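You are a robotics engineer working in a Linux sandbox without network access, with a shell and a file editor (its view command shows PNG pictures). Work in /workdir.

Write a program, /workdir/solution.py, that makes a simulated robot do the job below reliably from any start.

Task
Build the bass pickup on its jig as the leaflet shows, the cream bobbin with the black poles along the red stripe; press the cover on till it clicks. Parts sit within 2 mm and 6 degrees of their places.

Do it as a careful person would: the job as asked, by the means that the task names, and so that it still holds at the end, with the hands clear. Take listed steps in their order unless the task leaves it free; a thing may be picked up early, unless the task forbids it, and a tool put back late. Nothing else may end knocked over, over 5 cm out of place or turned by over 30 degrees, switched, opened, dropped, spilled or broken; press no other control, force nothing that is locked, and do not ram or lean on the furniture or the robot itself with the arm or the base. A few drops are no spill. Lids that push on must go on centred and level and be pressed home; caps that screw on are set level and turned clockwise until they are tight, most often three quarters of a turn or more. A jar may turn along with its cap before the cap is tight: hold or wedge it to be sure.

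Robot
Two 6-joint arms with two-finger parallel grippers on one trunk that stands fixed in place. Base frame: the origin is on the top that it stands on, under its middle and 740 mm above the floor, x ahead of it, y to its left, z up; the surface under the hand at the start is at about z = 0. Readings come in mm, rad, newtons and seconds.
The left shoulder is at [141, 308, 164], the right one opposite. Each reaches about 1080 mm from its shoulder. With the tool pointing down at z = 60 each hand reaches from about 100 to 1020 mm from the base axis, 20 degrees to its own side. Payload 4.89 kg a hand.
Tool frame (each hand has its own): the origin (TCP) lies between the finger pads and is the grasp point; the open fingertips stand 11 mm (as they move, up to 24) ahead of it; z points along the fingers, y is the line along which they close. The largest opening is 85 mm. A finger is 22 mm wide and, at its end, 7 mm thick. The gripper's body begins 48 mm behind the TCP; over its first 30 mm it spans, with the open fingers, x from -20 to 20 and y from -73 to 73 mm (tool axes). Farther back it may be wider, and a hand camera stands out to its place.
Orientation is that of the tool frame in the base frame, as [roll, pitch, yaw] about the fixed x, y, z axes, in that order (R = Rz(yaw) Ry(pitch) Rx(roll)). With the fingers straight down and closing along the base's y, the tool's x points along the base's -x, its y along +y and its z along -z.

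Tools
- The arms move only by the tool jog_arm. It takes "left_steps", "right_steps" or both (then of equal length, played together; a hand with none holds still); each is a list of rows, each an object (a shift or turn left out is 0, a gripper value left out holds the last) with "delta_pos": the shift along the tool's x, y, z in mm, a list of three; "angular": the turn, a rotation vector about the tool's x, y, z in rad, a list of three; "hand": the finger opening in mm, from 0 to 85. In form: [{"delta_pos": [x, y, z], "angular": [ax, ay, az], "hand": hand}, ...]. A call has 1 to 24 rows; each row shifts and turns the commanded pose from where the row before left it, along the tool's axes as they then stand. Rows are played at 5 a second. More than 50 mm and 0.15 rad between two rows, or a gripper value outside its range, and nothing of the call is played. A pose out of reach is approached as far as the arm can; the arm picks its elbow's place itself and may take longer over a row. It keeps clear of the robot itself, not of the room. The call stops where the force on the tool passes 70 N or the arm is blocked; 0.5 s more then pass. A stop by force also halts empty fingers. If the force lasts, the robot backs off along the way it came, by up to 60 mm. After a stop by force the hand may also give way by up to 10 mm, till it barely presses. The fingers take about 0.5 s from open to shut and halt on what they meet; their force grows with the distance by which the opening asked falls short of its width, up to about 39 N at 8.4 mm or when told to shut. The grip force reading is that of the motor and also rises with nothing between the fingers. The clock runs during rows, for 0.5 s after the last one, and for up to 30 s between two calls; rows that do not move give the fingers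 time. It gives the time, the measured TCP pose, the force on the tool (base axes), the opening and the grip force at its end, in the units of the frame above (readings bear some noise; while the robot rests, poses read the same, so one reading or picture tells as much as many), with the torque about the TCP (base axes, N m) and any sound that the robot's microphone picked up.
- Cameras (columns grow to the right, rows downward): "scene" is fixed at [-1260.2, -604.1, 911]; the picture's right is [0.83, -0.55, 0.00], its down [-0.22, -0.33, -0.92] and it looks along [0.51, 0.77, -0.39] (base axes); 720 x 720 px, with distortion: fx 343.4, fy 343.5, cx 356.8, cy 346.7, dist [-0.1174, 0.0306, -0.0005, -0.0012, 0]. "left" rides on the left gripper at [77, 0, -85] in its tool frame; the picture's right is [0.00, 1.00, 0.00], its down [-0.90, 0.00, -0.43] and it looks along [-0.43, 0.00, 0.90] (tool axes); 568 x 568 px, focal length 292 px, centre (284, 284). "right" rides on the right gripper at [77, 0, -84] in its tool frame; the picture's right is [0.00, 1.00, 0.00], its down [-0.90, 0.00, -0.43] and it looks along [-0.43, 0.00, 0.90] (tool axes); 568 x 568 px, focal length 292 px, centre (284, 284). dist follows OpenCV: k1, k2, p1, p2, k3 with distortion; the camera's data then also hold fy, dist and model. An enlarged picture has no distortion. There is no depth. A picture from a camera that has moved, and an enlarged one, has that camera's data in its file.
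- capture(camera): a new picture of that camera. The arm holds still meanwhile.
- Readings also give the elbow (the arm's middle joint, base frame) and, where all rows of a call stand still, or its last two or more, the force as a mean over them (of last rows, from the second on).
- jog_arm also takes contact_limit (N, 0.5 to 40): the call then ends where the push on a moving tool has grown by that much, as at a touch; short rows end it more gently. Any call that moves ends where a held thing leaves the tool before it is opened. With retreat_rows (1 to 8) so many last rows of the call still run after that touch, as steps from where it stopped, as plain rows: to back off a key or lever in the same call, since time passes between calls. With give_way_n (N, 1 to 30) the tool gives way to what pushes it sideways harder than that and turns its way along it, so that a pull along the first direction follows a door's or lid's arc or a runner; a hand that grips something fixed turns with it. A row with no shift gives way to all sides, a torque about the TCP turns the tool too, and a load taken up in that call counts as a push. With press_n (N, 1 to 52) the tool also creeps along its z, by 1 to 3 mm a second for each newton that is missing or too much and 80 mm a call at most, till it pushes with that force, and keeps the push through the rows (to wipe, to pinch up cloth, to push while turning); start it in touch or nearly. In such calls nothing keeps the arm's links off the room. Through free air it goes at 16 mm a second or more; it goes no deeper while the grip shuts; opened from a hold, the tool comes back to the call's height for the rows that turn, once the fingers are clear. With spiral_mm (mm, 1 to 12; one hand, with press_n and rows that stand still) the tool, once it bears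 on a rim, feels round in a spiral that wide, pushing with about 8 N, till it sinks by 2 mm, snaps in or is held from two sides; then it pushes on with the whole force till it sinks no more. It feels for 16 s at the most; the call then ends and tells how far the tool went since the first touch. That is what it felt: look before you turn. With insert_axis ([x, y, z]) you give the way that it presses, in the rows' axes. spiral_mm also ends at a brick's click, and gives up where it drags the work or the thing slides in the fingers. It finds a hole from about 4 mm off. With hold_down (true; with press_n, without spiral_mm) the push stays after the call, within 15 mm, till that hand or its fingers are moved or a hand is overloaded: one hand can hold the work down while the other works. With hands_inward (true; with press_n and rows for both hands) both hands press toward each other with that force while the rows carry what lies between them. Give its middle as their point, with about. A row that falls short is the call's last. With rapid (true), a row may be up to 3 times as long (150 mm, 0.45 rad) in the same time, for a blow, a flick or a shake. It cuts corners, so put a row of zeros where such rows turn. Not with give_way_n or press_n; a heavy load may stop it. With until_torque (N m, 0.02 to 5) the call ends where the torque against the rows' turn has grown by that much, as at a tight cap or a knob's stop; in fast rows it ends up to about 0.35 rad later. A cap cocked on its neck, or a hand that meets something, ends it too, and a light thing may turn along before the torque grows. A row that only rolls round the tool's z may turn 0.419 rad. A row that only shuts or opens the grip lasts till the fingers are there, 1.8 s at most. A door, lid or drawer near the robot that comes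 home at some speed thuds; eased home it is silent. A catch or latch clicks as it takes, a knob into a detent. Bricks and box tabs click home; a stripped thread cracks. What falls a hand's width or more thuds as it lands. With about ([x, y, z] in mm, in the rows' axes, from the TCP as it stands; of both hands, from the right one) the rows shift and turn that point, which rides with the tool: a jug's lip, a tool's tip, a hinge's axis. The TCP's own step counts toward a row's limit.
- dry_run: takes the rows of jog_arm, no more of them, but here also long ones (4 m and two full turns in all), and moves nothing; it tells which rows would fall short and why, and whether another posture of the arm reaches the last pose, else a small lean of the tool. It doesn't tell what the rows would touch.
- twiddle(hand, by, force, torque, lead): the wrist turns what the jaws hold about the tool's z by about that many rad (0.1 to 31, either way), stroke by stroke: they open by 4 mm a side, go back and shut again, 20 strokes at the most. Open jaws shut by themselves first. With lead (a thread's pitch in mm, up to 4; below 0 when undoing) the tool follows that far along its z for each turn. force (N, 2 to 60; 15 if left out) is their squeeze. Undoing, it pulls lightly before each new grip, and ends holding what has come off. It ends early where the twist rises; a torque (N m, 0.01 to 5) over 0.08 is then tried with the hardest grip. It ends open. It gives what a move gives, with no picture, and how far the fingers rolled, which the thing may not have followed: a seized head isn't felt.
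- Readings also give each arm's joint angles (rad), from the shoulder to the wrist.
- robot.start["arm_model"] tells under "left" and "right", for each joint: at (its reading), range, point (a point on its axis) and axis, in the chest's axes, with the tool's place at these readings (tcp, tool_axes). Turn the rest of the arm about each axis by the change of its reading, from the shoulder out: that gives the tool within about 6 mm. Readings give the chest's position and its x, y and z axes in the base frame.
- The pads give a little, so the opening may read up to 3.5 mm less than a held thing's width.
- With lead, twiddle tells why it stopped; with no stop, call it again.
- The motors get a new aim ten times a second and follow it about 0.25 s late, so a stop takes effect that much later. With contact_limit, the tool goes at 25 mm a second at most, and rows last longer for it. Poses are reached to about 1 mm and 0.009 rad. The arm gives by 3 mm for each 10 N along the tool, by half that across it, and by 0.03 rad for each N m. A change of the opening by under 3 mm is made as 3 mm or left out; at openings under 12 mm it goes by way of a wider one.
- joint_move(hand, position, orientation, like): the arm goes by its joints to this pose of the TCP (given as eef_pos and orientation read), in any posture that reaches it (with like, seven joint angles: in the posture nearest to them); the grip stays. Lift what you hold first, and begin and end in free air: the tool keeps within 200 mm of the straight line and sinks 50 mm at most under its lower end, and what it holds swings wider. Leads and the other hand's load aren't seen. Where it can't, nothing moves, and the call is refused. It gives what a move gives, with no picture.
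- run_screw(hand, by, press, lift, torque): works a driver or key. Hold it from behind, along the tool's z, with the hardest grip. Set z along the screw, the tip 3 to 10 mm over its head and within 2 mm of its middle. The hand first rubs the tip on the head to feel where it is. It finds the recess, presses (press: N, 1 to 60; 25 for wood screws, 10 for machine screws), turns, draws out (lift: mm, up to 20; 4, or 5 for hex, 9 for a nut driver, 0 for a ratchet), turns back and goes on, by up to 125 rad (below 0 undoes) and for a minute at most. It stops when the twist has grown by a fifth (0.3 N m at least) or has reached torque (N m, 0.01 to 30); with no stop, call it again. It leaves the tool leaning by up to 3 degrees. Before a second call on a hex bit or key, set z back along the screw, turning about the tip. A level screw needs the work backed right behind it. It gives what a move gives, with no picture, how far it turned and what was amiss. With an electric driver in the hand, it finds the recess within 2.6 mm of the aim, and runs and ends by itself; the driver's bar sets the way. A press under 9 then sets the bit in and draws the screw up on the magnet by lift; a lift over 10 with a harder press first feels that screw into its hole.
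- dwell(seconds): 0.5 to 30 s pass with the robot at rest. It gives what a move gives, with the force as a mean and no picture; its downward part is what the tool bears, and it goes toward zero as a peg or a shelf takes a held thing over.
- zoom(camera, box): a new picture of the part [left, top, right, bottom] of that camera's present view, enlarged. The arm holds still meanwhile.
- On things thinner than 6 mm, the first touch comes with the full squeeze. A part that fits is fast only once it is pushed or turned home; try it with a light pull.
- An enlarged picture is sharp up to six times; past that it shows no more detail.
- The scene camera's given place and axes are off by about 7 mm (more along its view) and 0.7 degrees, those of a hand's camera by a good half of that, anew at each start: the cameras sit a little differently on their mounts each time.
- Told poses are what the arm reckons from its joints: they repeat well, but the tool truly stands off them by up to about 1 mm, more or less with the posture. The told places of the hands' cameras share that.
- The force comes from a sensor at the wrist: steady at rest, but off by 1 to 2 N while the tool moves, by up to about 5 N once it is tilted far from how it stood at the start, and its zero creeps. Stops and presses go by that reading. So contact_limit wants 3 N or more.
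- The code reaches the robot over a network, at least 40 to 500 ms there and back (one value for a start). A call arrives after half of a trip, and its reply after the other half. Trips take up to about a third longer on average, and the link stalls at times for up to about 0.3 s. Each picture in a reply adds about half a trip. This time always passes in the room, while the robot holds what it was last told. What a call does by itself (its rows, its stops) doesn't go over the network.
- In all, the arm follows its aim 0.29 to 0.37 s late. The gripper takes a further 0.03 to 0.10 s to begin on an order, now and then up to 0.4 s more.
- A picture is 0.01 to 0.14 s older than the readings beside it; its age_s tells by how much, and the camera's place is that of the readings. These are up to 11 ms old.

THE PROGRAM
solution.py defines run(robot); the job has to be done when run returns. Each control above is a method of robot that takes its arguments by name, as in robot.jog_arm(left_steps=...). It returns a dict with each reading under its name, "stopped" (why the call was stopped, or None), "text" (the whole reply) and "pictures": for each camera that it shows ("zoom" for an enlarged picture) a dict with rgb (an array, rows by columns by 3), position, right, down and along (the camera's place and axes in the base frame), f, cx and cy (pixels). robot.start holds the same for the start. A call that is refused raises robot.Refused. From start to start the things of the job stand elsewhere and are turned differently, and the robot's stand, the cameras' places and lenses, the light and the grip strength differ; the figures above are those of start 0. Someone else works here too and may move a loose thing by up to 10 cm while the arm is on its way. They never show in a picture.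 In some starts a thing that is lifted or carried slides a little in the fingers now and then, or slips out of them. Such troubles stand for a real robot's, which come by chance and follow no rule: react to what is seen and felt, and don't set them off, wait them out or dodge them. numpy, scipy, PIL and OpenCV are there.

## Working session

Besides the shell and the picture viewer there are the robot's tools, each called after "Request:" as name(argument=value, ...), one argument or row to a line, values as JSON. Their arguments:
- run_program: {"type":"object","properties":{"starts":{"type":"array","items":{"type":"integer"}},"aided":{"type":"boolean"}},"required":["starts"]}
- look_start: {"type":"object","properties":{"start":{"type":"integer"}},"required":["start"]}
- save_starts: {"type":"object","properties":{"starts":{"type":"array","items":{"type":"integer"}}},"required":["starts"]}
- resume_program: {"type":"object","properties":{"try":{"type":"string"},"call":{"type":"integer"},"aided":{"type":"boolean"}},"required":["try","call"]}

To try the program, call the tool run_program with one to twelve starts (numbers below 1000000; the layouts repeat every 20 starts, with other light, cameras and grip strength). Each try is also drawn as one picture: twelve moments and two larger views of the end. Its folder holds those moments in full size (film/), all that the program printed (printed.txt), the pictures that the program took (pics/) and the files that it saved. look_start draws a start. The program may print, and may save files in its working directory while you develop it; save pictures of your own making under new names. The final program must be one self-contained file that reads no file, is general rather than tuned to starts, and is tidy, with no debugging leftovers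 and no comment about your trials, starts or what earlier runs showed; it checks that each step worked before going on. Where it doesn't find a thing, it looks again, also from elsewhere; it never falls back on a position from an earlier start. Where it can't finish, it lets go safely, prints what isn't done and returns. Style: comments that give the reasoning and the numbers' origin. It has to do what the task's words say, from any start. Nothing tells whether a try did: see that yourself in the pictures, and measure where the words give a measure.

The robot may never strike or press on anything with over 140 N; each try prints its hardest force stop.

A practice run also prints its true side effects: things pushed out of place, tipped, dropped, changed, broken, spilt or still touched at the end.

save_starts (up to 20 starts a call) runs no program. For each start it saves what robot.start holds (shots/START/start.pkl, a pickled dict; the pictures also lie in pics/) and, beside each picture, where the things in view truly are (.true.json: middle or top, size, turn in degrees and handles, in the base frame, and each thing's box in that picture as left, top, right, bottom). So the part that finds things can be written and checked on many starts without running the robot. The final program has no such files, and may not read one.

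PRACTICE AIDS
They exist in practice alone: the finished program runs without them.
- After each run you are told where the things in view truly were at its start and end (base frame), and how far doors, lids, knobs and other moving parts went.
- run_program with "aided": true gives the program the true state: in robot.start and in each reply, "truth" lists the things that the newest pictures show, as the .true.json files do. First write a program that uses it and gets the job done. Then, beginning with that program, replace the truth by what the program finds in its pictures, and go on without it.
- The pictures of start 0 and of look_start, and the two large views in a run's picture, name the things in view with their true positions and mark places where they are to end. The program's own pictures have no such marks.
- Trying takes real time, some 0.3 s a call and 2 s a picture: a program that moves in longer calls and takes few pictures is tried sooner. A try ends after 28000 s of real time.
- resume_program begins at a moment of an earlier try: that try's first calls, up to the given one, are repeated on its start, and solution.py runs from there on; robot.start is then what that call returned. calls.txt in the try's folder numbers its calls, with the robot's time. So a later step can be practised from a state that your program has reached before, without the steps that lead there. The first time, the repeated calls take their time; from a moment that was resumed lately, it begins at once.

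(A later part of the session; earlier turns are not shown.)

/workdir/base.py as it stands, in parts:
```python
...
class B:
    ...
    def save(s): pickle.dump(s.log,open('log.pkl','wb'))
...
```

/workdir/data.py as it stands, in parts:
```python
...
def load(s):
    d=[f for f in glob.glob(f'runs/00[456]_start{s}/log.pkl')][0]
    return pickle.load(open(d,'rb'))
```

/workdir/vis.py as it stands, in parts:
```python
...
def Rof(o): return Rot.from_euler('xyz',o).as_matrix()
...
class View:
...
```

```bash
cd /workdir && cat base.py vis.py data.py; cat poles.txt
```

```text
import numpy as np, math, json, pickle
from scipy.spatial.transform import Rotation as Rot
def Rof(o): return Rot.from_euler('xyz',o).as_matrix()
def down(yaw,tilt=0,roll=0): return Rot.from_euler('xyz',[math.pi,0,math.pi+yaw]).as_matrix()@Rot.from_rotvec([roll,tilt,0]).as_matrix()
class B:
    def __init__(s,robot):
        s.r=robot; s.last=robot.start; s.log=[]
        s.cmd={h:s.pose(h) for h in('left','right')}
    def pose(s,h): return np.array(s.last[h+'_eef_pos']),Rof(s.last[h+'_orientation'])
    def err(s,h):
        p,R=s.pose(h); pc,Rc=s.cmd[h]
        return np.round(p-pc,2),np.round(Rot.from_matrix(R@Rc.T).as_rotvec()*1000,1)
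    def move(s,h,p,R,hand=None,still=0,step=40,**kw):
        p0,R0=s.cmd[h]
        rv=Rot.from_matrix(R0.T@R).as_rotvec();d=np.array(p)-p0
        n=int(max(1,np.ceil(np.linalg.norm(d)/step),np.ceil(np.linalg.norm(rv)/.14)))
        rows=[];Rc=R0
        for i in range(n):
            rows.append({'delta_pos':(Rc.T@d/n).tolist(),'angular':(rv/n).tolist()})
            Rc=Rc@Rot.from_rotvec(rv/n).as_matrix()
        if hand is not None: rows[0]['hand']=hand
        rows+=[{'delta_pos':[0,0,0]}]*still
        for i in range(0,len(rows),24):
            s.last=s.r.jog_arm(**{h+'_steps':rows[i:i+24]},**kw)
            if s.last['stopped']: print('STOP',s.last['stopped']);break
        s.cmd[h]=(np.array(p,float),R)
        if s.last['stopped']: s.cmd[h]=s.pose(h)
        return s.last
    def pic(s,h,box=None,tag=''):
        r=s.r.capture(camera=h) if box is None else s.r.zoom(camera=h,box=box)
        p=dict(r['pictures'][h if box is None else 'zoom'])
        p['tag']=tag;p['hand']=h;p['eef']=s.last[h+'_eef_pos'];p['ori']=s.last[h+'_orientation'];p['opening']=s.last[h+'_opening'];p['q']=s.last[h+'_joint angles'];p['truth']=r.get('truth')
        s.log.append(p); return r
    def save(s): pickle.dump(s.log,open('log.pkl','wb'))
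def things(r):
    t=r['truth']; return t['things'] if isinstance(t,dict) else t
import numpy as np, math, cv2, pickle, json
from scipy.spatial.transform import Rotation as Rot
from scipy.optimize import least_squares
from PIL import Image
def Rof(o): return Rot.from_euler('xyz',o).as_matrix()
def rz(a): c,s=math.cos(a),math.sin(a); return np.array([[c,-s,0],[s,c,0],[0,0,1.]])
class View:
    def __init__(s,p,cal=np.zeros(6)):
        s.rgb=np.asarray(p['rgb']); s.img=cv2.GaussianBlur(s.rgb.astype(np.float32),(0,0),0.8)
        s.f,s.cx,s.cy=p['f'],p['cx'],p['cy']
        s.R0=Rot.from_matrix(np.array([p['right'],p['down'],p['along']]).T).as_matrix(); s.p0=np.array(p['position'],float)
        s.setcal(cal); s.meta=p
    def setcal(s,cal):
        s.p=s.p0+s.R0@cal[:3]; s.R=s.R0@Rot.from_rotvec(cal[3:6]).as_matrix()
        s.k=1+cal[6] if len(cal)>6 else 1
    def proj(s,P):
        q=(np.asarray(P)-s.p)@s.R
        return np.stack([s.cx-.5+s.f*s.k*q[...,0]/q[...,2],s.cy-.5+s.f*s.k*q[...,1]/q[...,2]],-1)
    def hit(s,uv,z):
        uv=np.asarray(uv,float)
        d=np.stack([(uv[...,0]-s.cx+.5)/s.f,(uv[...,1]-s.cy+.5)/s.f,np.ones(uv.shape[:-1])],-1)@s.R.T
        return s.p+d*((z-s.p[2])/d[...,2])[...,None]
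    def rect(s,c,z,w,h,res):
        # rows: -x downwards (x up), cols: y leftwards
        ys=c[1]-(np.arange(int(w/res))-w/res/2+.5)*res; xs=c[0]-(np.arange(int(h/res))-h/res/2+.5)*res
        X,Y=np.meshgrid(xs,ys,indexing='ij')
        uv=s.proj(np.stack([X,Y,np.full_like(X,z)],-1)).astype(np.float32)
        return cv2.remap(s.rgb,uv[...,0],uv[...,1],cv2.INTER_CUBIC)
def samp(img,uv):
    uv=uv.astype(np.float32); return cv2.remap(img,uv[...,0],uv[...,1],cv2.INTER_LINEAR,borderMode=cv2.BORDER_REPLICATE)
def line(a,b,n,m=0.08):
    a,b=np.array(a,float),np.array(b,float); t=np.linspace(m,1-m,n)[:,None]
    return a+(b-a)*t,np.tile((b-a)/np.linalg.norm(b-a),(n,1))
def circle(c,r,n,a0=0,a1=2*math.pi):
    a=a0+(np.arange(n)+.5)/n*(a1-a0)
    return np.array(c,float)+r*np.stack([np.cos(a),np.sin(a),0*a],1),np.stack([-np.sin(a),np.cos(a),0*a],1)
def cat(L): return np.concatenate([l[0] for l in L]),np.concatenate([l[1] for l in L])
def rectl(x0,x1,y0,y1,z,nx,ny):
    return cat([line([x0,y0,z],[x1,y0,z],nx),line([x1,y0,z],[x1,y1,z],ny),line([x1,y1,z],[x0,y1,z],nx),line([x0,y1,z],[x0,y0,z],ny)])
def find(v,P,T,rng,img=None,sign=0):
    uv=v.proj(P); t=v.proj(P+T*.1)-uv; t/=np.linalg.norm(t,axis=1)[:,None]; n=np.stack([-t[:,1],t[:,0]],1)
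    ks=np.arange(-rng-1,rng+1.01,.5)
    im=v.img if img is None else img
    pr=sum(samp(im,uv[:,None]+ks[None,:,None]*n[:,None]+o*t[:,None]) for o in(-1,0,1))/3
    g=pr[:,2:]-pr[:,:-2]; ks=ks[1:-1]
    if g.ndim==3: g=np.linalg.norm(g,axis=2)
    else: g=np.abs(g) if sign==0 else g*sign
    i=np.clip(g.argmax(1),1,len(ks)-2); r=np.arange(len(i))
    a,b,c=g[r,i-1],g[r,i],g[r,i+1]
    off=ks[i]+.5*np.clip(.5*(a-c)/np.minimum(a-2*b+c,-1e-6),-1,1)
    ok=(uv>3).all(1)&(uv<v.rgb.shape[0]-4).all(1)&(b>3)
    return uv+n*off[:,None],n,ok
def fit(views,model,x0,rngs,imgs=None,sign=0,fs=.5):
    x=np.array(x0,float)
    for rng in rngs:
        ms=[find(v,*model(x,v),rng,None if imgs is None else imgs[i],sign) for i,v in enumerate(views)]
        def res(x): 
            out=[]
            for v,(q,n,ok) in zip(views,ms):
                P=model(x,v)[0]
                out.append((((v.proj(P)-q)*n).sum(1))[ok])
            return np.concatenate(out)
        s=least_squares(res,x,loss='cauchy',f_scale=max(fs,rng/6),x_scale='jac'); x=s.x
    return x,s.fun
def draw(v,P,out=None,k=1):
    im=cv2.resize(v.rgb,None,fx=k,fy=k,interpolation=cv2.INTER_CUBIC)
    for u in (v.proj(P)+.5)*k-.5: cv2.circle(im,(int(u[0]*16),int(u[1]*16)),12,(0,255,0),-1,cv2.LINE_AA,4)
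    if out: Image.fromarray(im).save(out)
    return im
def loadpic(base):
    p=json.load(open(base+'.json')); p['rgb']=np.array(Image.open(base+'.png').convert('RGB')); return p
import pickle,glob
def load(s):
    d=[f for f in glob.glob(f'runs/00[456]_start{s}/log.pkl')][0]
    return pickle.load(open(d,'rb'))
0 [205.0, 70.0] 8 b(246,329,9)XXX b(94,90,18) b(290,317,9) s(154,-189,9) s(286,-228,9) s(97,142,18) s(326,-207,9) b(41,100,9) 
1 [255.0, 20.0] 7 b(171,4,18) b(260,318,9)XXX b(289,222,18) s(85,-156,9) s(301,127,18) s(101,118,9) s(251,-242,9) 
2 [255.0, 20.0] 7 b(171,-25,18) b(306,141,18) b(82,185,9)XXX b(238,-73,18) s(271,-80,18) s(132,27,9) s(229,-247,9)XXX 
3 [205.0, 70.0] 8 b(132,318,9)XXX b(220,-39,18) b(75,148,5)L88 b(232,312,5)L180XXX s(101,16,18)XXX s(231,-89,14)L-90 s(115,113,18) s(180,-31,18) 
4 [205.0, -30.0] 8 b(148,225,9)? b(281,227,9)? b(111,39,18)? b(214,217,9)? s(93,-4,18)? s(223,-207,18)? s(95,-203,18)? s(260,-141,18)? 
5 [305.0, 70.0] 8 b(201,89,18) b(341,208,18) b(216,19,18) b(278,337,9)XXX s(261,-18,18) s(278,-147,18) s(117,70,9) s(334,-158,18) 
6 [305.0, -30.0] 8 b(185,242,9)XXX b(354,-187,18) b(205,116,18) b(338,80,18) s(210,44,18) s(321,-300,9) s(227,71,18) s(443,-295,9) 
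7 [305.0, 20.0] 8 b(192,289,9)XXX b(277,217,18) b(228,155,18) b(375,298,9) s(250,-278,9)XXX s(369,90,18) s(211,-188,18) s(323,-82,18) 
8 [305.0, 70.0] 8 b(207,367,9)XXX b(329,256,18) b(105,113,9) b(366,141,18) s(212,4,18) s(296,167,18) s(139,-20,9) s(335,214,18) 
9 [305.0, 70.0] 7 b(365,197,18) b(234,-4,18) b(407,326,9) s(205,90,18) s(330,269,18) s(210,218,18) s(323,-24,18) 
10 [255.0, 70.0] 8 b(88,108,9) b(300,273,18) b(187,292,18)XXX b(285,-37,18) s(191,-194,9) s(315,-27,18) s(128,138,5)L-89 s(229,-29,18) 
11 [205.0, 20.0] 8 b(349,294,9) b(81,12,9)XXX b(221,156,18) s(113,-34,18) s(323,-209,18) s(124,-191,18) s(284,-231,9) b(43,203,9)XXX 
12 [255.0, -30.0] 8 b(75,-40,9).XX b(404,212,5)L179 b(156,-110,18) b(301,148,18) s(155,122,18) s(285,-182,18) s(186,-323,9)XXX s(373,-324,9) 
13 [205.0, -30.0] 7 b(82,56,9) b(239,79,18) b(132,36,18) b(209,199,18) s(282,-288,9) s(106,9,18).XX s(262,-130,18) 
14 [305.0, -30.0] 8 b(178,46,5)L91 b(310,64,18) b(204,81,18) b(454,251,9) s(232,51,18) s(361,-175,18) s(181,-110,9) s(452,-324,9) 
15 [305.0, 70.0] 8 b(268,-137,18) b(280,273,18) b(228,342,9)XXX b(297,321,9) s(132,57,9) s(348,-214,9) s(229,-24,14)L11 s(352,-181,9) 
16 [255.0, 20.0] 8 b(141,-126,18) b(316,181,18) b(211,277,9)XXX b(308,143,18) s(101,83,9) s(293,-275,9) s(163,-160,18) s(320,-162,18) 
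17 [255.0, 20.0] 8 b(99,30,9).XX b(244,241,18) b(134,195,9)XXX b(283,119,18) s(293,-256,9) s(154,-86,18) s(303,-222,5)L176 s(61,116,9) 
18 [255.0, 20.0] 8 b(67,-75,9) b(269,-186,18) b(167,5,18) b(406,282,9) s(153,-160,18) s(316,-128,18) s(103,-142,9) s(307,-165,18) 
19 [305.0, 20.0] 8 b(224,203,18) b(356,161,18) b(227,289,9)XXX b(416,283,9) s(234,38,18) s(321,-99,18) s(182,-57,9) s(358,-70,18) 
```

```bash
cd /workdir && cat solution.py; cat t6.py; ls runs; ls start0/pics shots/0 shots/0/pics; cat shots/0/pics/*right.true.json | head -80
```

```text
import numpy as np, math, json, pickle
from scipy.spatial.transform import Rotation as Rot
def Rof(o): return Rot.from_euler('xyz',o).as_matrix()
def down(yaw,tilt=0,roll=0): return Rot.from_euler('xyz',[math.pi,0,math.pi+yaw]).as_matrix()@Rot.from_rotvec([roll,tilt,0]).as_matrix()
class B:
    def __init__(s,robot):
        s.r=robot; s.last=robot.start; s.log=[]
        s.cmd={h:s.pose(h) for h in('left','right')}
    def pose(s,h): return np.array(s.last[h+'_eef_pos']),Rof(s.last[h+'_orientation'])
    def err(s,h):
        p,R=s.pose(h); pc,Rc=s.cmd[h]
        return np.round(p-pc,2),np.round(Rot.from_matrix(R@Rc.T).as_rotvec()*1000,1)
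    def move(s,h,p,R,hand=None,still=0,step=40,**kw):
        p0,R0=s.cmd[h]
        rv=Rot.from_matrix(R0.T@R).as_rotvec();d=np.array(p)-p0
        n=int(max(1,np.ceil(np.linalg.norm(d)/step),np.ceil(np.linalg.norm(rv)/.14)))
        rows=[];Rc=R0
        for i in range(n):
            rows.append({'delta_pos':(Rc.T@d/n).tolist(),'angular':(rv/n).tolist()})
            Rc=Rc@Rot.from_rotvec(rv/n).as_matrix()
        if hand is not None: rows[0]['hand']=hand
        rows+=[{'delta_pos':[0,0,0]}]*still
        for i in range(0,len(rows),24):
            s.last=s.r.jog_arm(**{h+'_steps':rows[i:i+24]},**kw)
            if s.last['stopped']: print('STOP',s.last['stopped']);break
        s.cmd[h]=(np.array(p,float),R)
        if s.last['stopped']: s.cmd[h]=s.pose(h)
        return s.last
    def pic(s,h,box=None,tag=''):
        r=s.r.capture(camera=h) if box is None else s.r.zoom(camera=h,box=box)
        p=dict(r['pictures'][h if box is None else 'zoom'])
        p['tag']=tag;p['hand']=h;p['eef']=s.last[h+'_eef_pos'];p['ori']=s.last[h+'_orientation'];p['opening']=s.last[h+'_opening'];p['q']=s.last[h+'_joint angles'];p['truth']=r.get('truth')
        s.log.append(p); return r
    def save(s): pickle.dump(s.log,open('log.pkl','wb'))
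def things(r):
    t=r['truth']; return t['things'] if isinstance(t,dict) else t
def run(robot):
    b=B(robot)
    for h in('left','right'):
        p,R=b.cmd[h]; b.move(h,[p[0],p[1],370],R)
    b.move('left',[430,400,370],down(0))
    h='right'
    b.move(h,[305,-30,370],down(0)); b.move(h,[305,-30,70],down(1.57))
    def touch(o,R,z0):
        b.move(h,[305,-30,z0],R,hand=o,still=3)
        r=b.move(h,[305,-30,z0-12],R,step=1,contact_limit=3)
        z1=r['right_eef_pos'][2]; f=r['right_force']; t=r['text']
        b.last=r=robot.dwell(seconds=.5)
        print(o,'stop z',z1,f,'rest',r['right_eef_pos'],r['right_force'],r['right_orientation'],r['clock'])
        b.cmd[h]=b.pose(h)
        return t
    for o,z0 in((0,60),(10,60),(21,60),(50,57)):
        t=touch(o,down(1.57),z0); b.move(h,[305,-30,70],down(1.57)); print('  err',b.err(h))
    print(t)
    touch(10,down(1.57),60)
    for k in range(4):
        p,R=b.cmd[h]; r=b.move(h,p-[0,0,1],R,still=2); print('push',r['right_eef_pos'],r['right_force'])
    b.move(h,[305,-30,70],down(1.57))
    b.pic(h,[204,260,364,420],'fing')
    for tilt in (.436,.785,1.134):
        z=29+24.5*math.cos(tilt)+11*math.sin(tilt); print('tilt',tilt,'expected',z)
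        b.move(h,[305,-30,z+20],down(1.57,tilt)); print(b.err(h),b.last['right_joint angles'])
        touch(10,down(1.57,tilt),z+6); b.move(h,[305,-30,z+20],down(1.57,tilt))
    b.move(h,[305,-30,100],down(1.57,0)); b.move(h,[305,-30,100],down(-1.57,0));
    b.move(h,[380,-30,150],down(-1.57,1.57),hand=21); print(b.err(h),b.last['right_joint angles'])
    b.move('left',[440,-20,330],down(0),still=2)
    b.pic('left',[84,0,484,400],'g'); b.pic('scene',[340,230,520,410],'g') if 0 else None
    p,R=b.cmd[h]; print(b.pose(h))
    b.move(h,p,R@Rot.from_rotvec([0,0,1.57]).as_matrix(),still=2); print(b.err(h)); print(b.pose(h))
    b.pic('left',[84,0,484,400],'g')
    b.save()
from data import *
from vis import *
np.set_printoptions(precision=2,suppress=True,linewidth=170)
def model(x,v):
    P,T=rectl(-3.5,3.5,-60,60,0,6,24)
    return P@rz(x[2]).T+[x[0],x[1],29.4],T@rz(x[2]).T
CAL={}
for s in range(20):
  L=load(s)
  J=np.array([t for t in L[-1]['things'] if t['name']=='pickup jig'][0]['centre'])
  for h in('right','left'):
    V=[View(p) for p in L if p['tag']=='cal' and p['hand']==h]
    A=np.concatenate([np.hstack([Rof(v.meta['ori']),np.eye(3)[:,:2]]) for v in V]); bb=np.concatenate([v.p0-v.meta['eef'] for v in V])
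    m=np.linalg.lstsq(A,bb,rcond=None)[0]
    I=[v.img[...,0]-2*v.img[...,1]+v.img[...,2] for v in V]; M=[]
    for v,i in zip(V,I):
        k=(i>.5*np.percentile(i,99.8)).astype(np.uint8)
        n,lab,st,ce=cv2.connectedComponentsWithStats(k); k=1+st[1:,4].argmax()
        ys,xs=np.nonzero(lab==k); P=v.hit(np.stack([xs,ys],1),29.4); c=(P.min(0)+P.max(0))/2
        def m2(x,v):
            P,T=rectl(-x[3]/2,x[3]/2,-x[4]/2,x[4]/2,0,6,24); return P@rz(x[2]).T+[x[0],x[1],29.4],T@rz(x[2]).T
        x,r=fit([v],m2,[c[0],c[1],0,7,np.ptp(P[:,1])],[6,3,2],[i]); M.append(find(v,*m2(x,v),2,i))
    def res(z):
        out=[]
        for v,(q,n,ok) in zip(V,M):
            v.setcal(z[3:9]); out.append(((v.proj(model(z[:3],v)[0])-q)*n).sum(1)[ok])
        return np.concatenate(out+[[z[2]*1000]])
    r=least_squares(res,[J[0]-34,J[1],0]+[0]*6,x_scale='jac',loss='cauchy',f_scale=1)
    CAL[s,h]=r.x[3:]
    print(s,h[0],'f %.0f'%(V[0].f*400/568),m,'ang %.2f'%np.degrees(np.arccos((Rof(V[0].meta['ori']).T@V[0].R0)[2,2])),'| jig',r.x[:2]-J[:2]+[34,0],'%.1f'%(r.x[2]*1e3),r.x[3:6],r.x[6:]*1e3,'%.2f'%r.fun.std())
pickle.dump(CAL,open('cal.pkl','wb'))
002_start14
003_start14
004_start4
005_start0
005_start1
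005_start10
005_start2
005_start3
005_start5
005_start6
005_start7
005_start8
005_start9
006_start11
006_start12
006_start13
006_start14
006_start15
006_start16
006_start17
006_start18
006_start19
007_start14
shots/0:
pics
start.pkl

shots/0/pics:
000_left.json
000_left.png
000_left.true.json
000_right.json
000_right.png
000_right.true.json
000_scene.json
000_scene.png
000_scene.true.json

start0/pics:
000_left.json
000_left.png
000_right.json
000_right.png
000_scene.json
000_scene.png
{"time_s": 0.0, "things": [{"name": "brass baseplate", "centre": [310.0, 225.0, 22.0], "size": [120.0, 49.0, 9.0], "yaw": -90.0, "tilt": 0, "foot_top_z": [17.0, 26.0], "box": [451, 0, 568, 71]}, {"name": "cream wound bobbin", "centre": [290.0, 70.0, 16.0], "size": [85.0, 21.0, 13.0], "yaw": -93.0, "tilt": 0, "foot_top_z": [9.0, 22.0], "box": [300, 0, 400, 30]}, {"name": "black pole piece", "centre": [246.0, 329.0, 9.0], "size": [10.0, 10.0, 17.0], "yaw": -68.0, "tilt": 0, "foot_top_z": [0.0, 17.0]}, {"name": "black pole piece", "centre": [290.0, 317.0, 9.0], "size": [10.0, 10.0, 17.0], "yaw": 93.0, "tilt": 0, "foot_top_z": [0.0, 17.0]}, {"name": "black wound bobbin", "centre": [340.0, 70.0, 16.0], "size": [85.0, 21.0, 13.0], "yaw": -87.0, "tilt": 0, "foot_top_z": [9.0, 22.0], "box": [298, 61, 391, 95]}, {"name": "silver pole piece", "centre": [286.0, -228.0, 9.0], "size": [10.0, 10.0, 17.0], "yaw": -149.0, "tilt": 0, "foot_top_z": [0.0, 17.0], "box": [0, 0, 26, 19]}, {"name": "silver pole piece", "centre": [326.0, -207.0, 9.0], "size": [10.0, 10.0, 17.0], "yaw": -51.0, "tilt": 0, "foot_top_z": [0.0, 17.0], "box": [41, 56, 64, 72]}, {"name": "pickup cover", "centre": [317.0, -132.0, 14.0], "size": [90.0, 50.0, 9.0], "yaw": -21.0, "tilt": 0, "foot_top_z": [9.0, 18.0], "box": [91, 0, 163, 114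]}, {"name": "leaflet", "centre": [493.0, 65.0, 133.0], "size": [420.0, 193.0, 265.0], "yaw": -91.0, "tilt": 0, "foot_top_z": [0.0, 265.0], "box": [0, 144, 568, 494]}, {"name": "blue parts board", "centre": [235.0, 70.0, 9.0], "size": [460.0, 290.0, 17.0], "yaw": -90.0, "tilt": 0, "foot_top_z": [0.0, 17.0], "box": [88, 0, 568, 128]}, {"name": "pickup jig", "centre": [205.0, 70.0, 23.0], "size": [140.0, 80.0, 28.0], "yaw": -90.0, "tilt": 0, "foot_top_z": [9.0, 37.0]}, {"name": "drum key", "centre": [729.0, 399.0, 66.0], "size": [42.0, 43.0, 12.0], "yaw": -70.0, "tilt": 0, "foot_top_z": [60.0, 72.0]}, {"name": "drum tension gauge", "centre": [760.0, 260.0, 112.0], "size": [64.0, 64.0, 104.0], "yaw": -90.0, "tilt": 0, "foot_top_z": [60.0, 164.0], "box": [493, 494, 515, 513]}]}
```

View /workdir/start0/pics/000_right.png

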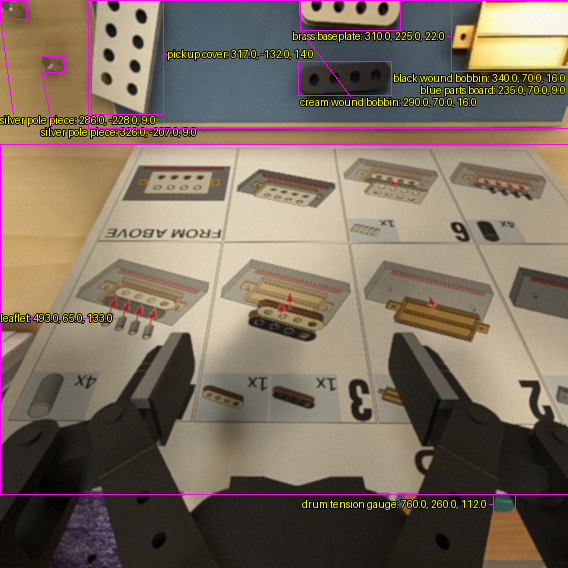

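View /workdir/start0/pics/000_scene.png

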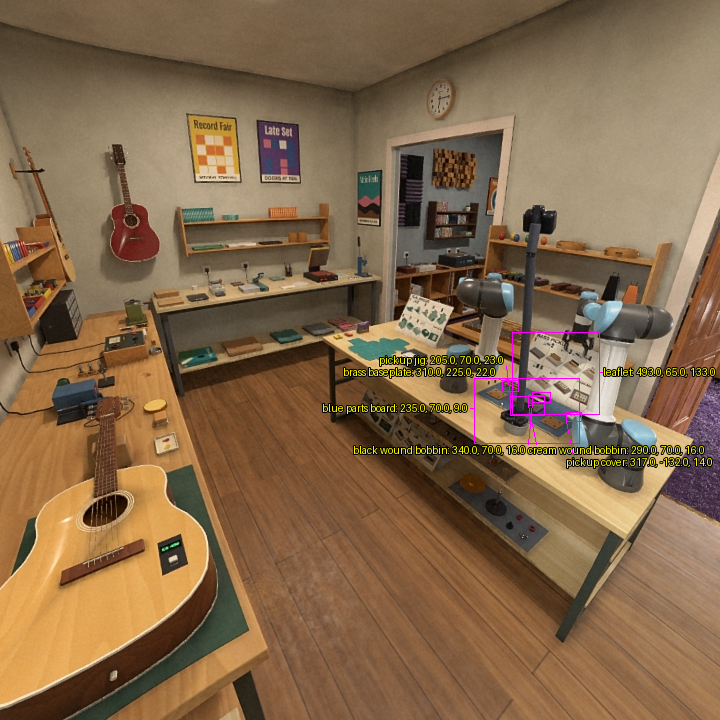

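```bash
cd /workdir && cat mont.py && python3 -c "
from data import *
from PIL import Image
import numpy as np
L=load(3)
print([(i,p.get('tag'),p.get('hand')) for i,p in enumerate(L)])
ims=[p['rgb'] for p in L if p.get('tag') in('over','surv')]
print(len(ims))
ims+= [np.zeros_like(ims[0])]*(6-len(ims))
Image.fromarray(np.vstack([np.hstack(ims[:3]),np.hstack(ims[3:6])])).save('m1.png')
"
```

```text
import sys
from PIL import Image, ImageDraw
def mont(files,out,cols,size):
    rows=(len(files)+cols-1)//cols
    W=Image.new('RGB',(cols*size,rows*size))
    for i,f in enumerate(files):
        im=Image.open(f).convert('RGB'); k=size/max(im.size); im=im.resize((int(im.size[0]*k),int(im.size[1]*k)),Image.LANCZOS)
        ImageDraw.Draw(im).text((3,3),'/'.join(f.split('/')[-3:]),fill=(255,255,0))
        W.paste(im,((i%cols)*size,(i//cols)*size))
    W.save(out)
if __name__=='__main__':
    mont(sys.argv[4:],sys.argv[1],int(sys.argv[2]),int(sys.argv[3]))
[(0, 'over', 'right'), (1, 'surv', 'right'), (2, 'surv', 'right'), (3, 'cal', 'right'), (4, 'cal', 'right'), (5, 'cal', 'right'), (6, 'cal', 'right'), (7, 'dry', 'right'), (8, 'cream wound bobbin', 'right'), (9, 'dry', 'right'), (10, 'black pole piece', 'right'), (11, 'dry', 'right'), (12, 'silver pole piece', 'right'), (13, 'dry', 'right'), (14, 'silver pole piece', 'right'), (15, 'dry', 'right'), (16, 'silver pole piece', 'right'), (17, 'dry', 'right'), (18, 'pickup cover', 'right'), (19, 'surv', 'left'), (20, 'surv', 'left'), (21, 'cal', 'left'), (22, 'cal', 'left'), (23, 'cal', 'left'), (24, 'cal', 'left'), (25, 'dry', 'left'), (26, 'brass baseplate', 'left'), (27, 'dry', 'left'), (28, 'black pole piece', 'left'), (29, 'dry', 'left'), (30, 'black pole piece', 'left'), (31, 'dry', 'left'), (32, 'black pole piece', 'left'),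 (33, 'dry', 'left'), (34, 'black wound bobbin', 'left'), (35, 'dry', 'left'), (36, 'silver pole piece', 'left'), (37, 'all', None)]
5
```

View /workdir/m1.png

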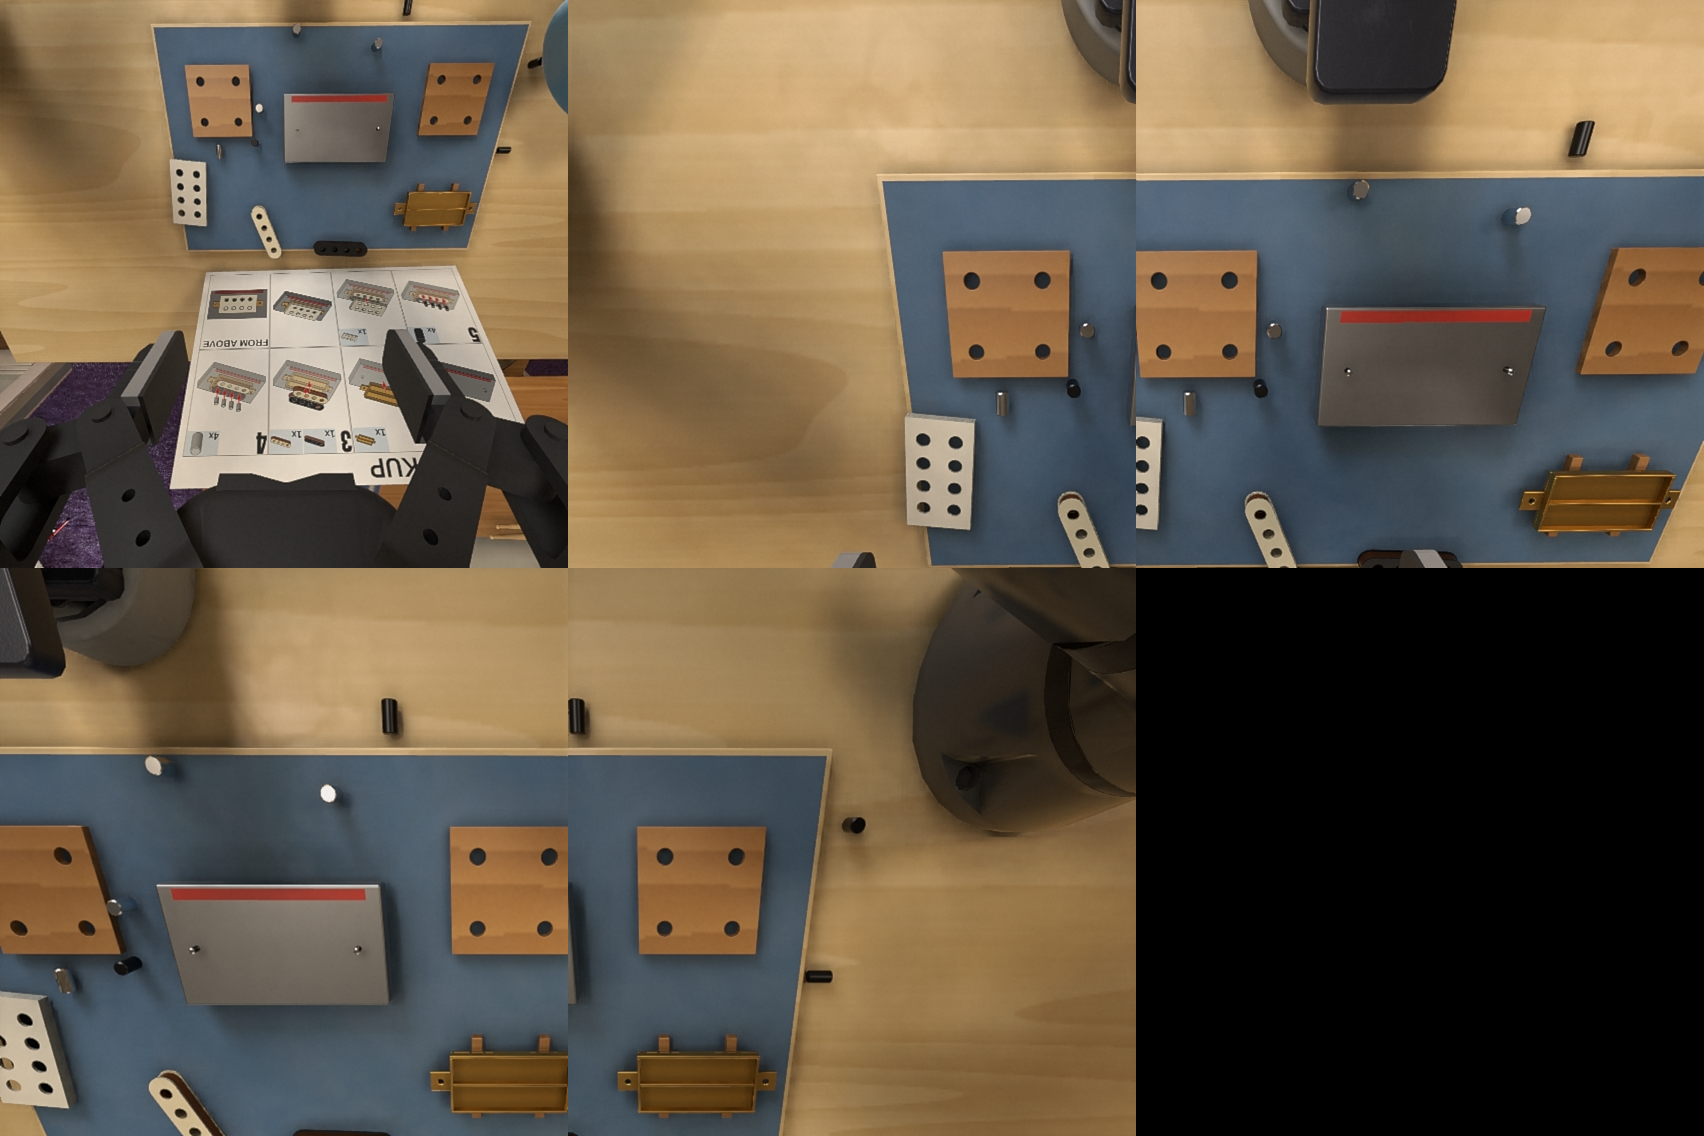

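```bash
cd /workdir && python3 -c "
from data import *
from PIL import Image
import numpy as np,cv2
ims=[]
for s in (3,12,10):
  L=load(s)
  ims+=[cv2.resize(p['rgb'],(284,284),interpolation=cv2.INTER_AREA) for p in L if 'target' in p and 'rgb' in p]
print(len(ims), L[8].keys(), L[8]['f'],L[8]['cx'],L[8]['cy'],L[8]['eef'],L[8]['target'])
ims=ims[:30]
ims+= [np.zeros_like(ims[0])]*(30-len(ims))
Image.fromarray(np.vstack([np.hstack(ims[i:i+6]) for i in range(0,30,6)])).save('m1.png')
"
```

```text
36 dict_keys(['position', 'right', 'down', 'along', 'f', 'cx', 'cy', 'age_s', 'rgb', 'tag', 'hand', 'eef', 'ori', 'opening', 'q', 'truth', 'target']) 552.2 284.0 424.1 [360.7, 70.1, 90.9] {'name': 'cream wound bobbin', 'centre': [340.0, 70.0, 16.0], 'size': [85.0, 21.0, 13.0], 'yaw': -93.0, 'tilt': 0, 'foot_top_z': [9.0, 22.0]}
```

View /workdir/m1.png

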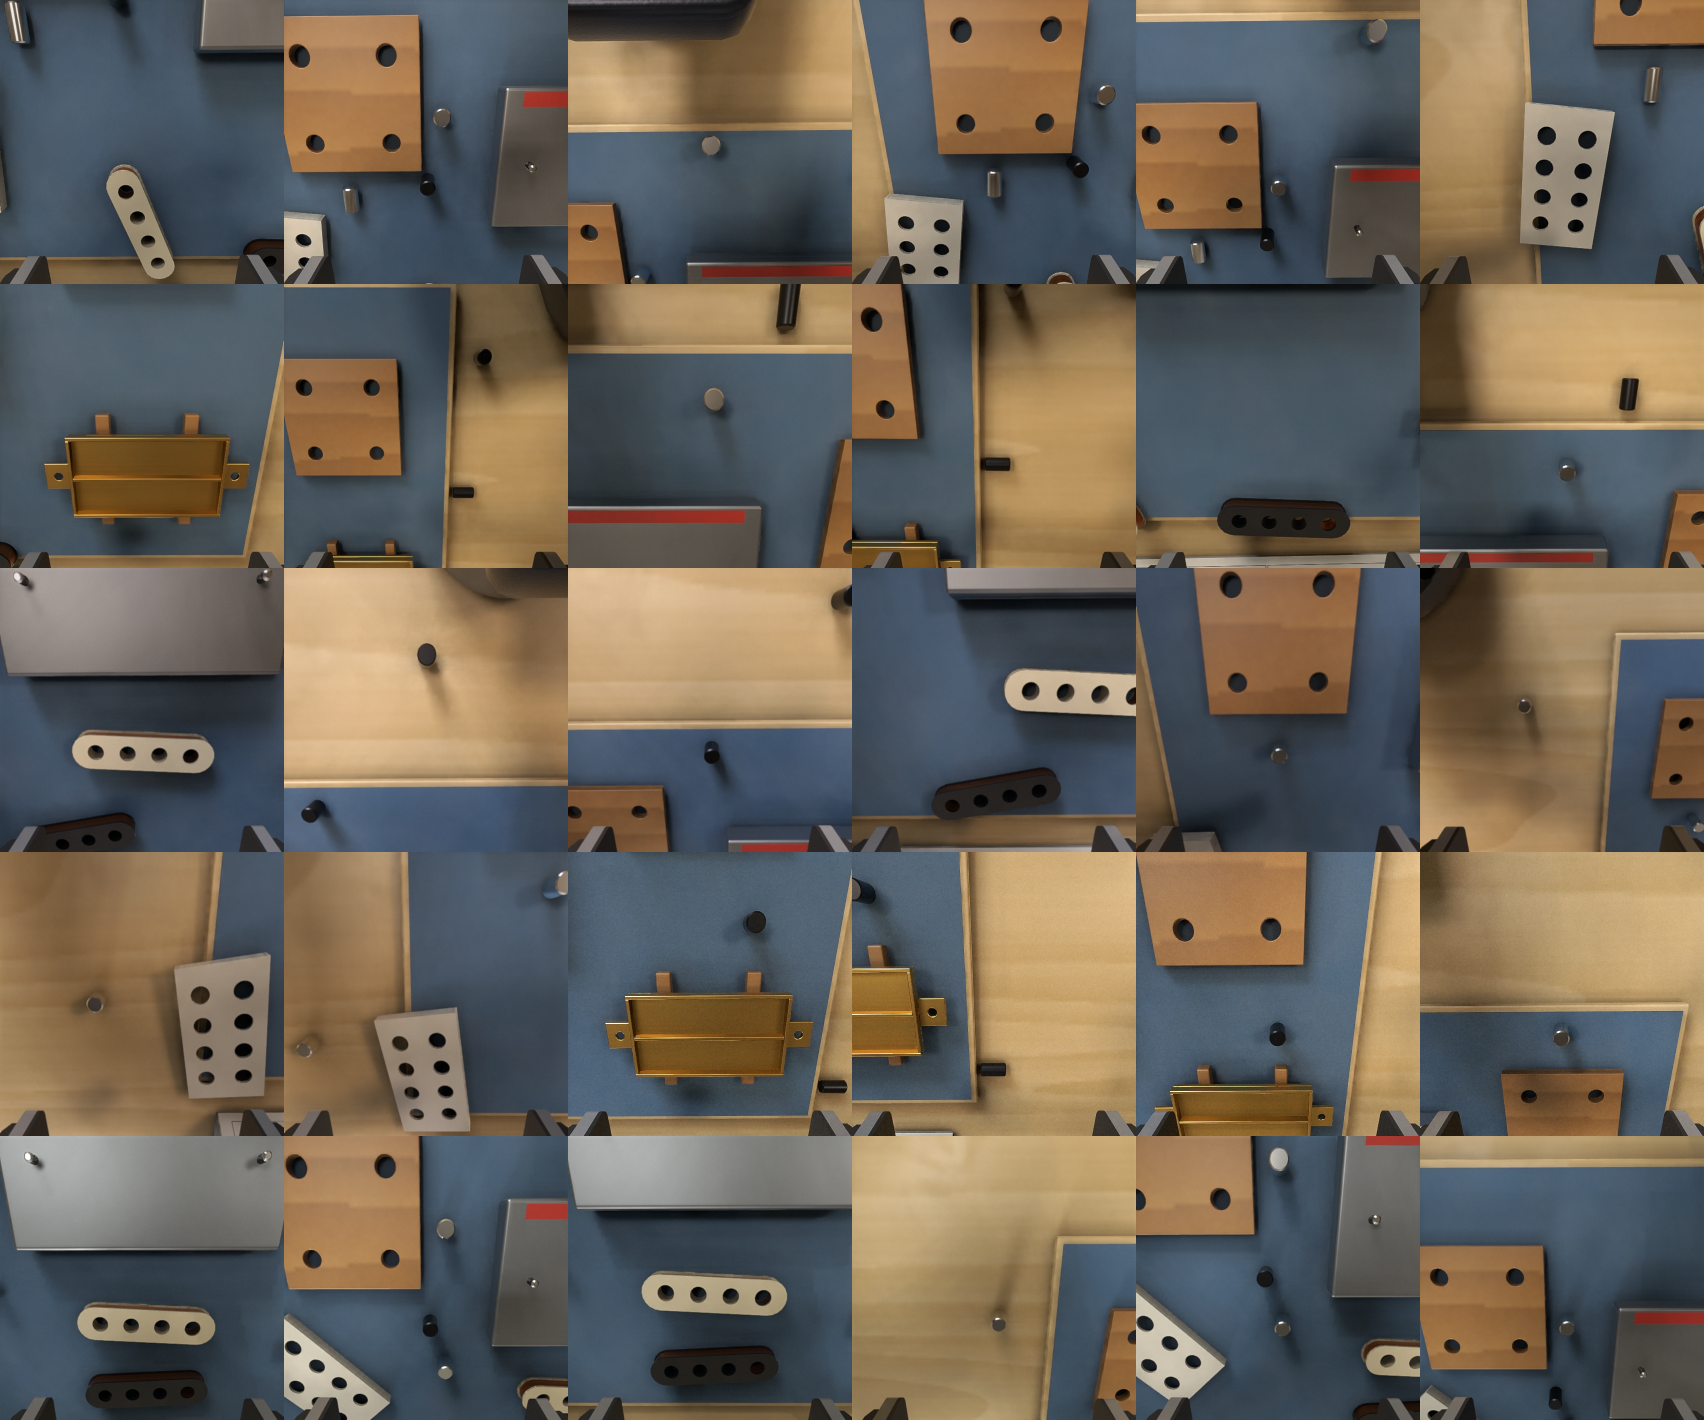

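```bash
cd /workdir && cat > t11.py <<'E'
from data import *
from vis import *
np.set_printoptions(precision=2,suppress=True,linewidth=170)
for s in range(0,20,3):
  L=load(s)
  for h in('right','left'):
    V=[View(p) for p in L if 'rgb' in p and p['hand']==h]
    A=np.concatenate([np.hstack([Rof(v.meta['ori']),np.eye(3)[:,:2]]) for v in V]); bb=np.concatenate([v.p0-v.meta['eef'] for v in V])
    m=np.linalg.lstsq(A,bb,rcond=None)[0]; r=(A@m-bb).reshape(-1,3)
    Rm=Rot.from_matrix([Rof(v.meta['ori']).T@v.R0 for v in V]); e=(Rm*Rm.mean().inv()).as_rotvec()*1e3
    print(s,h[0],len(V),m,'pos sd',r.std(0),'rot sd mrad',e.std(0))
p=L[3]; print({k:v for k,v in p.items() if k not in('rgb','truth')})
import pickle
st=pickle.load(open('shots/0/start.pkl','rb')); print(st.keys()); print(st['arm_model']['left']); print({k:v for k,v in st['pictures']['left'].items() if k!='rgb'})
E
python3 t11.py
```

```text
0 r 13 [ 76.9    0.18 -84.96  -0.46  -0.67] pos sd [0.16 0.18 0.2 ] rot sd mrad [0.66 0.65 0.43]
0 l 12 [ 76.79  -0.12 -85.1   -0.76  -0.4 ] pos sd [0.18 0.11 0.25] rot sd mrad [0.92 0.77 0.34]
3 r 13 [ 76.76   0.03 -85.09  -1.    -0.77] pos sd [0.14 0.18 0.16] rot sd mrad [0.56 0.44 0.67]
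3 l 12 [ 76.77   0.09 -85.2   -1.13  -0.9 ] pos sd [0.22 0.14 0.23] rot sd mrad [0.6 0.4 0.4]
6 r 13 [ 76.83  -0.09 -84.89  -0.81   0.16] pos sd [0.13 0.16 0.14] rot sd mrad [0.64 0.81 0.56]
6 l 12 [ 76.78  -0.02 -84.9   -0.93   0.15] pos sd [0.12 0.13 0.15] rot sd mrad [0.77 0.44 0.68]
9 r 12 [ 76.95   0.13 -84.92  -0.91  -0.25] pos sd [0.12 0.11 0.14] rot sd mrad [0.24 0.74 0.7 ]
9 l 12 [ 76.78  -0.06 -85.1   -1.24   0.14] pos sd [0.18 0.21 0.16] rot sd mrad [0.79 1.06 0.5 ]
12 r 15 [ 76.83  -0.01 -84.87  -0.63   0.52] pos sd [0.14 0.19 0.1 ] rot sd mrad [0.68 0.4  0.18]
12 l 10 [ 76.83   0.04 -85.1   -0.51   0.65] pos sd [0.1  0.08 0.15] rot sd mrad [0.57 0.56 0.72]
15 r 15 [ 76.87   0.12 -84.88   0.88  -0.5 ] pos sd [0.12 0.15 0.16] rot sd mrad [0.7  1.11 0.66]
15 l 10 [ 76.76   0.   -84.97   0.89  -0.47] pos sd [0.17 0.17 0.19] rot sd mrad [0.7  0.88 0.66]
18 r 16 [ 76.86   0.02 -85.     0.05   1.02] pos sd [0.12 0.16 0.18] rot sd mrad [0.83 0.68 0.42]
18 l 9 [ 76.8   -0.03 -85.12   0.21   1.25] pos sd [0.16 0.12 0.08] rot sd mrad [0.8  0.69 0.79]
{'position': array([173.2,  20.4, 254.1]), 'right': array([ 0.,  1., -0.]), 'down': array([ 0.9 , -0.  ,  0.43]), 'along': array([ 0.43, -0.  , -0.9 ]), 'f': 414.2, 'cx': 284.0, 'cy': 403.3, 'age_s': 0.049, 'tag': 'cal', 'hand': 'right', 'eef': [249.7, 19.1, 169.1], 'ori': [3.141, -0.002, 3.14], 'opening': 85.3, 'q': [0.878, 0.024, 0.0, 2.018, 2.04, 1.569, 0.88]}
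dict_keys(['stopped', 'text', 'clock', 'left_eef_pos', 'left_orientation', 'left_force', 'left_moment', 'left_opening', 'left_finger_force', 'left_joint angles', 'left_elbow', 'right_eef_pos', 'right_orientation', 'right_force', 'right_moment', 'right_opening', 'right_finger_force', 'right_joint angles', 'right_elbow', 'chest position', 'chest axes', 'pictures', 'arm_model'])
{'at': [-0.62814, -0.40247, 0.0, 2.09736, 1.69471, 1.57149, -0.62797], 'range': [[-2.96706, 2.96706], [-1.65806, 1.95477], [0.0, 0.0], [0.03491, 2.86234], [-1.15192, 4.76475], [-2.96706, 2.96706], [-3.05433, 3.05433]], 'point': [[60.0, 420.0, 0.0], [141.1, 308.3, 0.0], [141.1, 308.3, 0.0], [-70.6, 316.5, 391.1], [244.1, 545.1, 342.5], [318.8, 442.4, 342.5], [399.6, 501.2, 242.5]], 'axis': [[0.0, 0.0, -1.0], [-0.5877, 0.8091, 0.0], [0.0, 0.0, 0.0], [-0.5877, 0.8091, 0.0], [0.5877, -0.8091, 0.0], [0.8091, 0.5877, -0.0002], [0.0006, -0.0005, 1.0]], 'slides': [False, False, False, False, False, False, False], 'tcp': [399.5, 501.2, 100.5], 'tool_axes': [[-1.0, -0.0003, 0.0006], [-0.0003, 1.0, 0.0005], [-0.0006, 0.0005, -1.0]]}
{'position': array([322.2, 500.6, 349.5]), 'right': array([-0.,  1., -0.]), 'down': array([0.9 , 0.  , 0.43]), 'along': array([ 0.43,  0.  , -0.9 ]), 'f': 291.7, 'cx': 284.0, 'cy': 284.0, 'age_s': 0.046}
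```

```bash
cd /workdir && cat > t11.py <<'E'
from data import *
from vis import *
np.set_printoptions(precision=4,suppress=True,linewidth=170)
M=[];RR=[]
for s in range(0,20):
  L=load(s)
  for h in('right','left'):
    V=[View(p) for p in L if 'rgb' in p and p['hand']==h]
    A=np.concatenate([np.hstack([Rof(v.meta['ori']),np.eye(3)[:,:2]]) for v in V]); bb=np.concatenate([v.p0-v.meta['eef'] for v in V])
    M.append(np.linalg.lstsq(A,bb,rcond=None)[0])
    RR+= [Rof(v.meta['ori']).T@v.R0 for v in V]
print(np.mean(M,0),np.std(M,0)); m=Rot.from_matrix(RR).mean().as_matrix(); print(m, np.degrees(np.arccos(m[2,2])))
print(repr(L[3]['right']),repr(L[5]['down']),L[5]['down'][0].item(),L[5]['position'][0].item())
E
python3 t11.py; cat runs/007_start14/printed.txt | tail -30 | cut -c1-600
```

```text
[ 76.8369   0.0259 -84.9216  -0.0291  -0.0206] [0.3534 0.0883 0.5293 0.7378 0.7922]
[[ 0.0001 -0.9027 -0.4303]
 [ 1.      0.0002 -0.0001]
 [ 0.0001 -0.4303  0.9027]] 25.487259368132584
array([0.0011, 1.    , 0.0014]) array([0.904 , 0.0021, 0.4274]) 0.904 225.5
chest position: [0.0, -0.1, 163.9]
chest axes: [[1.0, 0.0, 0.0], [0.0, 1.0, 0.0], [0.0, 0.0, 1.0]]
head pan, tilt: [-0.054, 1.117]
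stopped in row 10 (right hand): the force on the tool changed by as much as was asked; the commanded pose now lies on the row's line, as far along as the tool got
STOP stopped in row 8 (right hand): the force on the tool changed by as much as was asked; the commanded pose now lies on the row's line, as far along as the tool got
10 stop z 53.5 [-0.4, 0.4, 0.8] rest [304.6, -30.4, 53.5] [-0.5, 0.4, 0.7] [-3.138, 0.0, -1.576] 40.3
push [304.7, -30.4, 53.4] [-0.9, -0.1, 3.3]
push [304.7, -30.4, 53.4] [-1.2, -0.5, 5.8]
push [304.7, -30.4, 53.4] [-1.7, -1.2, 8.6]
push [304.8, -30.4, 53.4] [-2.4, -1.6, 11.6]
tilt 0.436 expected 55.85346804014275
(array([ 0.1 ,  0.7 , -0.05]), array([ 3. , -1.4,  3.3])) [0.864, 0.309, 0.0, 1.923, 1.895, 1.85, -0.663]
STOP stopped in row 8 (right hand): the force on the tool changed by as much as was asked; the commanded pose now lies on the row's line, as far along as the tool got
10 stop z 56.0 [1.2, 0.4, 1.0] rest [305.1, -29.6, 56.0] [1.2, 0.2, 0.8] [-3.141, -0.435, -1.567] 53.4
tilt 0.785 expected 54.10608958675542
(array([ 0.  ,  0.3 , -0.11]), array([1. , 0.3, 4.3])) [0.939, 0.494, 0.0, 1.703, 1.522, 2.002, -0.482]
STOP stopped in row 8 (right hand): the force on the tool changed by as much as was asked; the commanded pose now lies on the row's line, as far along as the tool got
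10 stop z 54.2 [1.5, 2.0, -0.3] rest [304.6, -30.1, 54.2] [1.5, 1.7, -0.7] [-3.142, -0.784, -1.567] 60.8
tilt 1.134 expected 49.33167698735983
(array([0.3 , 0.3 , 1.07]), array([ 0. ,  0.7, -2.9])) [0.981, 0.705, 0.0, 1.485, 1.131, 2.094, -0.274]
STOP stopped in row 8 (right hand): the force on the tool changed by as much as was asked; the commanded pose now lies on the row's line, as far along as the tool got
10 stop z 49.7 [1.1, 2.7, -0.6] rest [305.1, -29.5, 49.7] [1.1, 2.8, -0.9] [3.14, -1.136, -1.574] 68.3
(array([-2.8, -0.6, -1.5]), array([-43. ,   0.4,  -2. ])) [0.042, 0.737, 0.0, 2.491, 4.014, 0.061, 2.36]
(array([377.5, -30.3, 148.1]), array([[ 1.11952798e-03,  9.99990636e-01,  4.18026731e-03],
       [ 4.17691581e-02, -4.22338312e-03,  9.99118362e-01],
       [ 9.99126661e-01, -9.43934715e-04, -4.17734952e-02]]))
(array([-2.9, -3.1, -1.5]), array([ -42.1, -590. ,   20.7]))
(array([377.1, -33.1, 148.5]), array([[ 0.83030883,  0.55725037, -0.00769924],
       [ 0.03239847, -0.03447305,  0.99888035],
       [ 0.55636102, -0.82962861, -0.04667733]]))
```

```bash
cd /workdir && cat >> t11.py <<'E'
np.set_printoptions(precision=1)
for i in range(0,40,2): print(i//2,M[i],M[i+1])
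E
python3 t11.py | tail -20; grep -n "head pan" -r runs/007_start14/printed.txt | head -2
```

```text
0 [ 76.9   0.2 -85.   -0.5  -0.7] [ 76.8  -0.1 -85.1  -0.8  -0.4]
1 [ 76.9   0.1 -84.9  -0.6  -0.6] [ 76.9  -0.1 -85.   -0.8  -0.5]
2 [ 76.7   0.1 -85.    0.3   1. ] [ 76.7  -0.  -85.1   0.5   1.1]
3 [ 76.8   0.  -85.1  -1.   -0.8] [ 76.8   0.1 -85.2  -1.1  -0.9]
4 [ 76.8   0.  -84.8   0.4   0.4] [ 76.8   0.1 -85.    0.6   0.5]
5 [ 76.8   0.1 -84.8  -0.   -1. ] [ 76.6   0.2 -85.1  -0.2  -1.1]
6 [ 76.8  -0.1 -84.9  -0.8   0.2] [ 76.8  -0.  -84.9  -0.9   0.1]
7 [ 76.9  -0.1 -85.    0.9   1. ] [ 76.9  -0.1 -85.2   1.1   1. ]
8 [ 76.6   0.  -84.9  -1.    0.3] [ 76.9   0.1 -85.1  -0.9   0.2]
9 [ 77.    0.1 -84.9  -0.9  -0.2] [ 76.8  -0.1 -85.1  -1.2   0.1]
10 [ 76.8   0.1 -85.   -0.6   0.7] [ 76.8  -0.1 -85.1  -0.6   1.3]
11 [ 76.7  -0.1 -85.    0.1  -0.9] [ 78.4   0.1 -84.4   0.2  -1.2]
12 [ 76.8  -0.  -84.9  -0.6   0.5] [ 76.8   0.  -85.1  -0.5   0.6]
13 [ 75.3   0.  -81.7   0.7  -0.8] [ 77.    0.1 -85.2   1.   -1. ]
14 [ 76.9   0.  -84.9  -0.3  -1.1] [ 76.9  -0.  -85.1  -0.4  -1.1]
15 [ 76.9   0.1 -84.9   0.9  -0.5] [ 76.8   0.  -85.    0.9  -0.5]
16 [ 76.9  -0.  -85.1   0.3   1.1] [ 77.   -0.1 -85.2   0.6   1.3]
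17 [ 76.9   0.2 -85.    1.   -0.3] [ 76.9   0.  -85.2   1.2  -0.4]
18 [ 76.9   0.  -85.    0.1   1. ] [ 76.8  -0.  -85.1   0.2   1.3]
19 [ 76.8   0.  -85.    0.8  -0.2] [ 76.9   0.1 -85.    0.9  -0.4]
33:head pan, tilt: [-0.054, 1.117]
```

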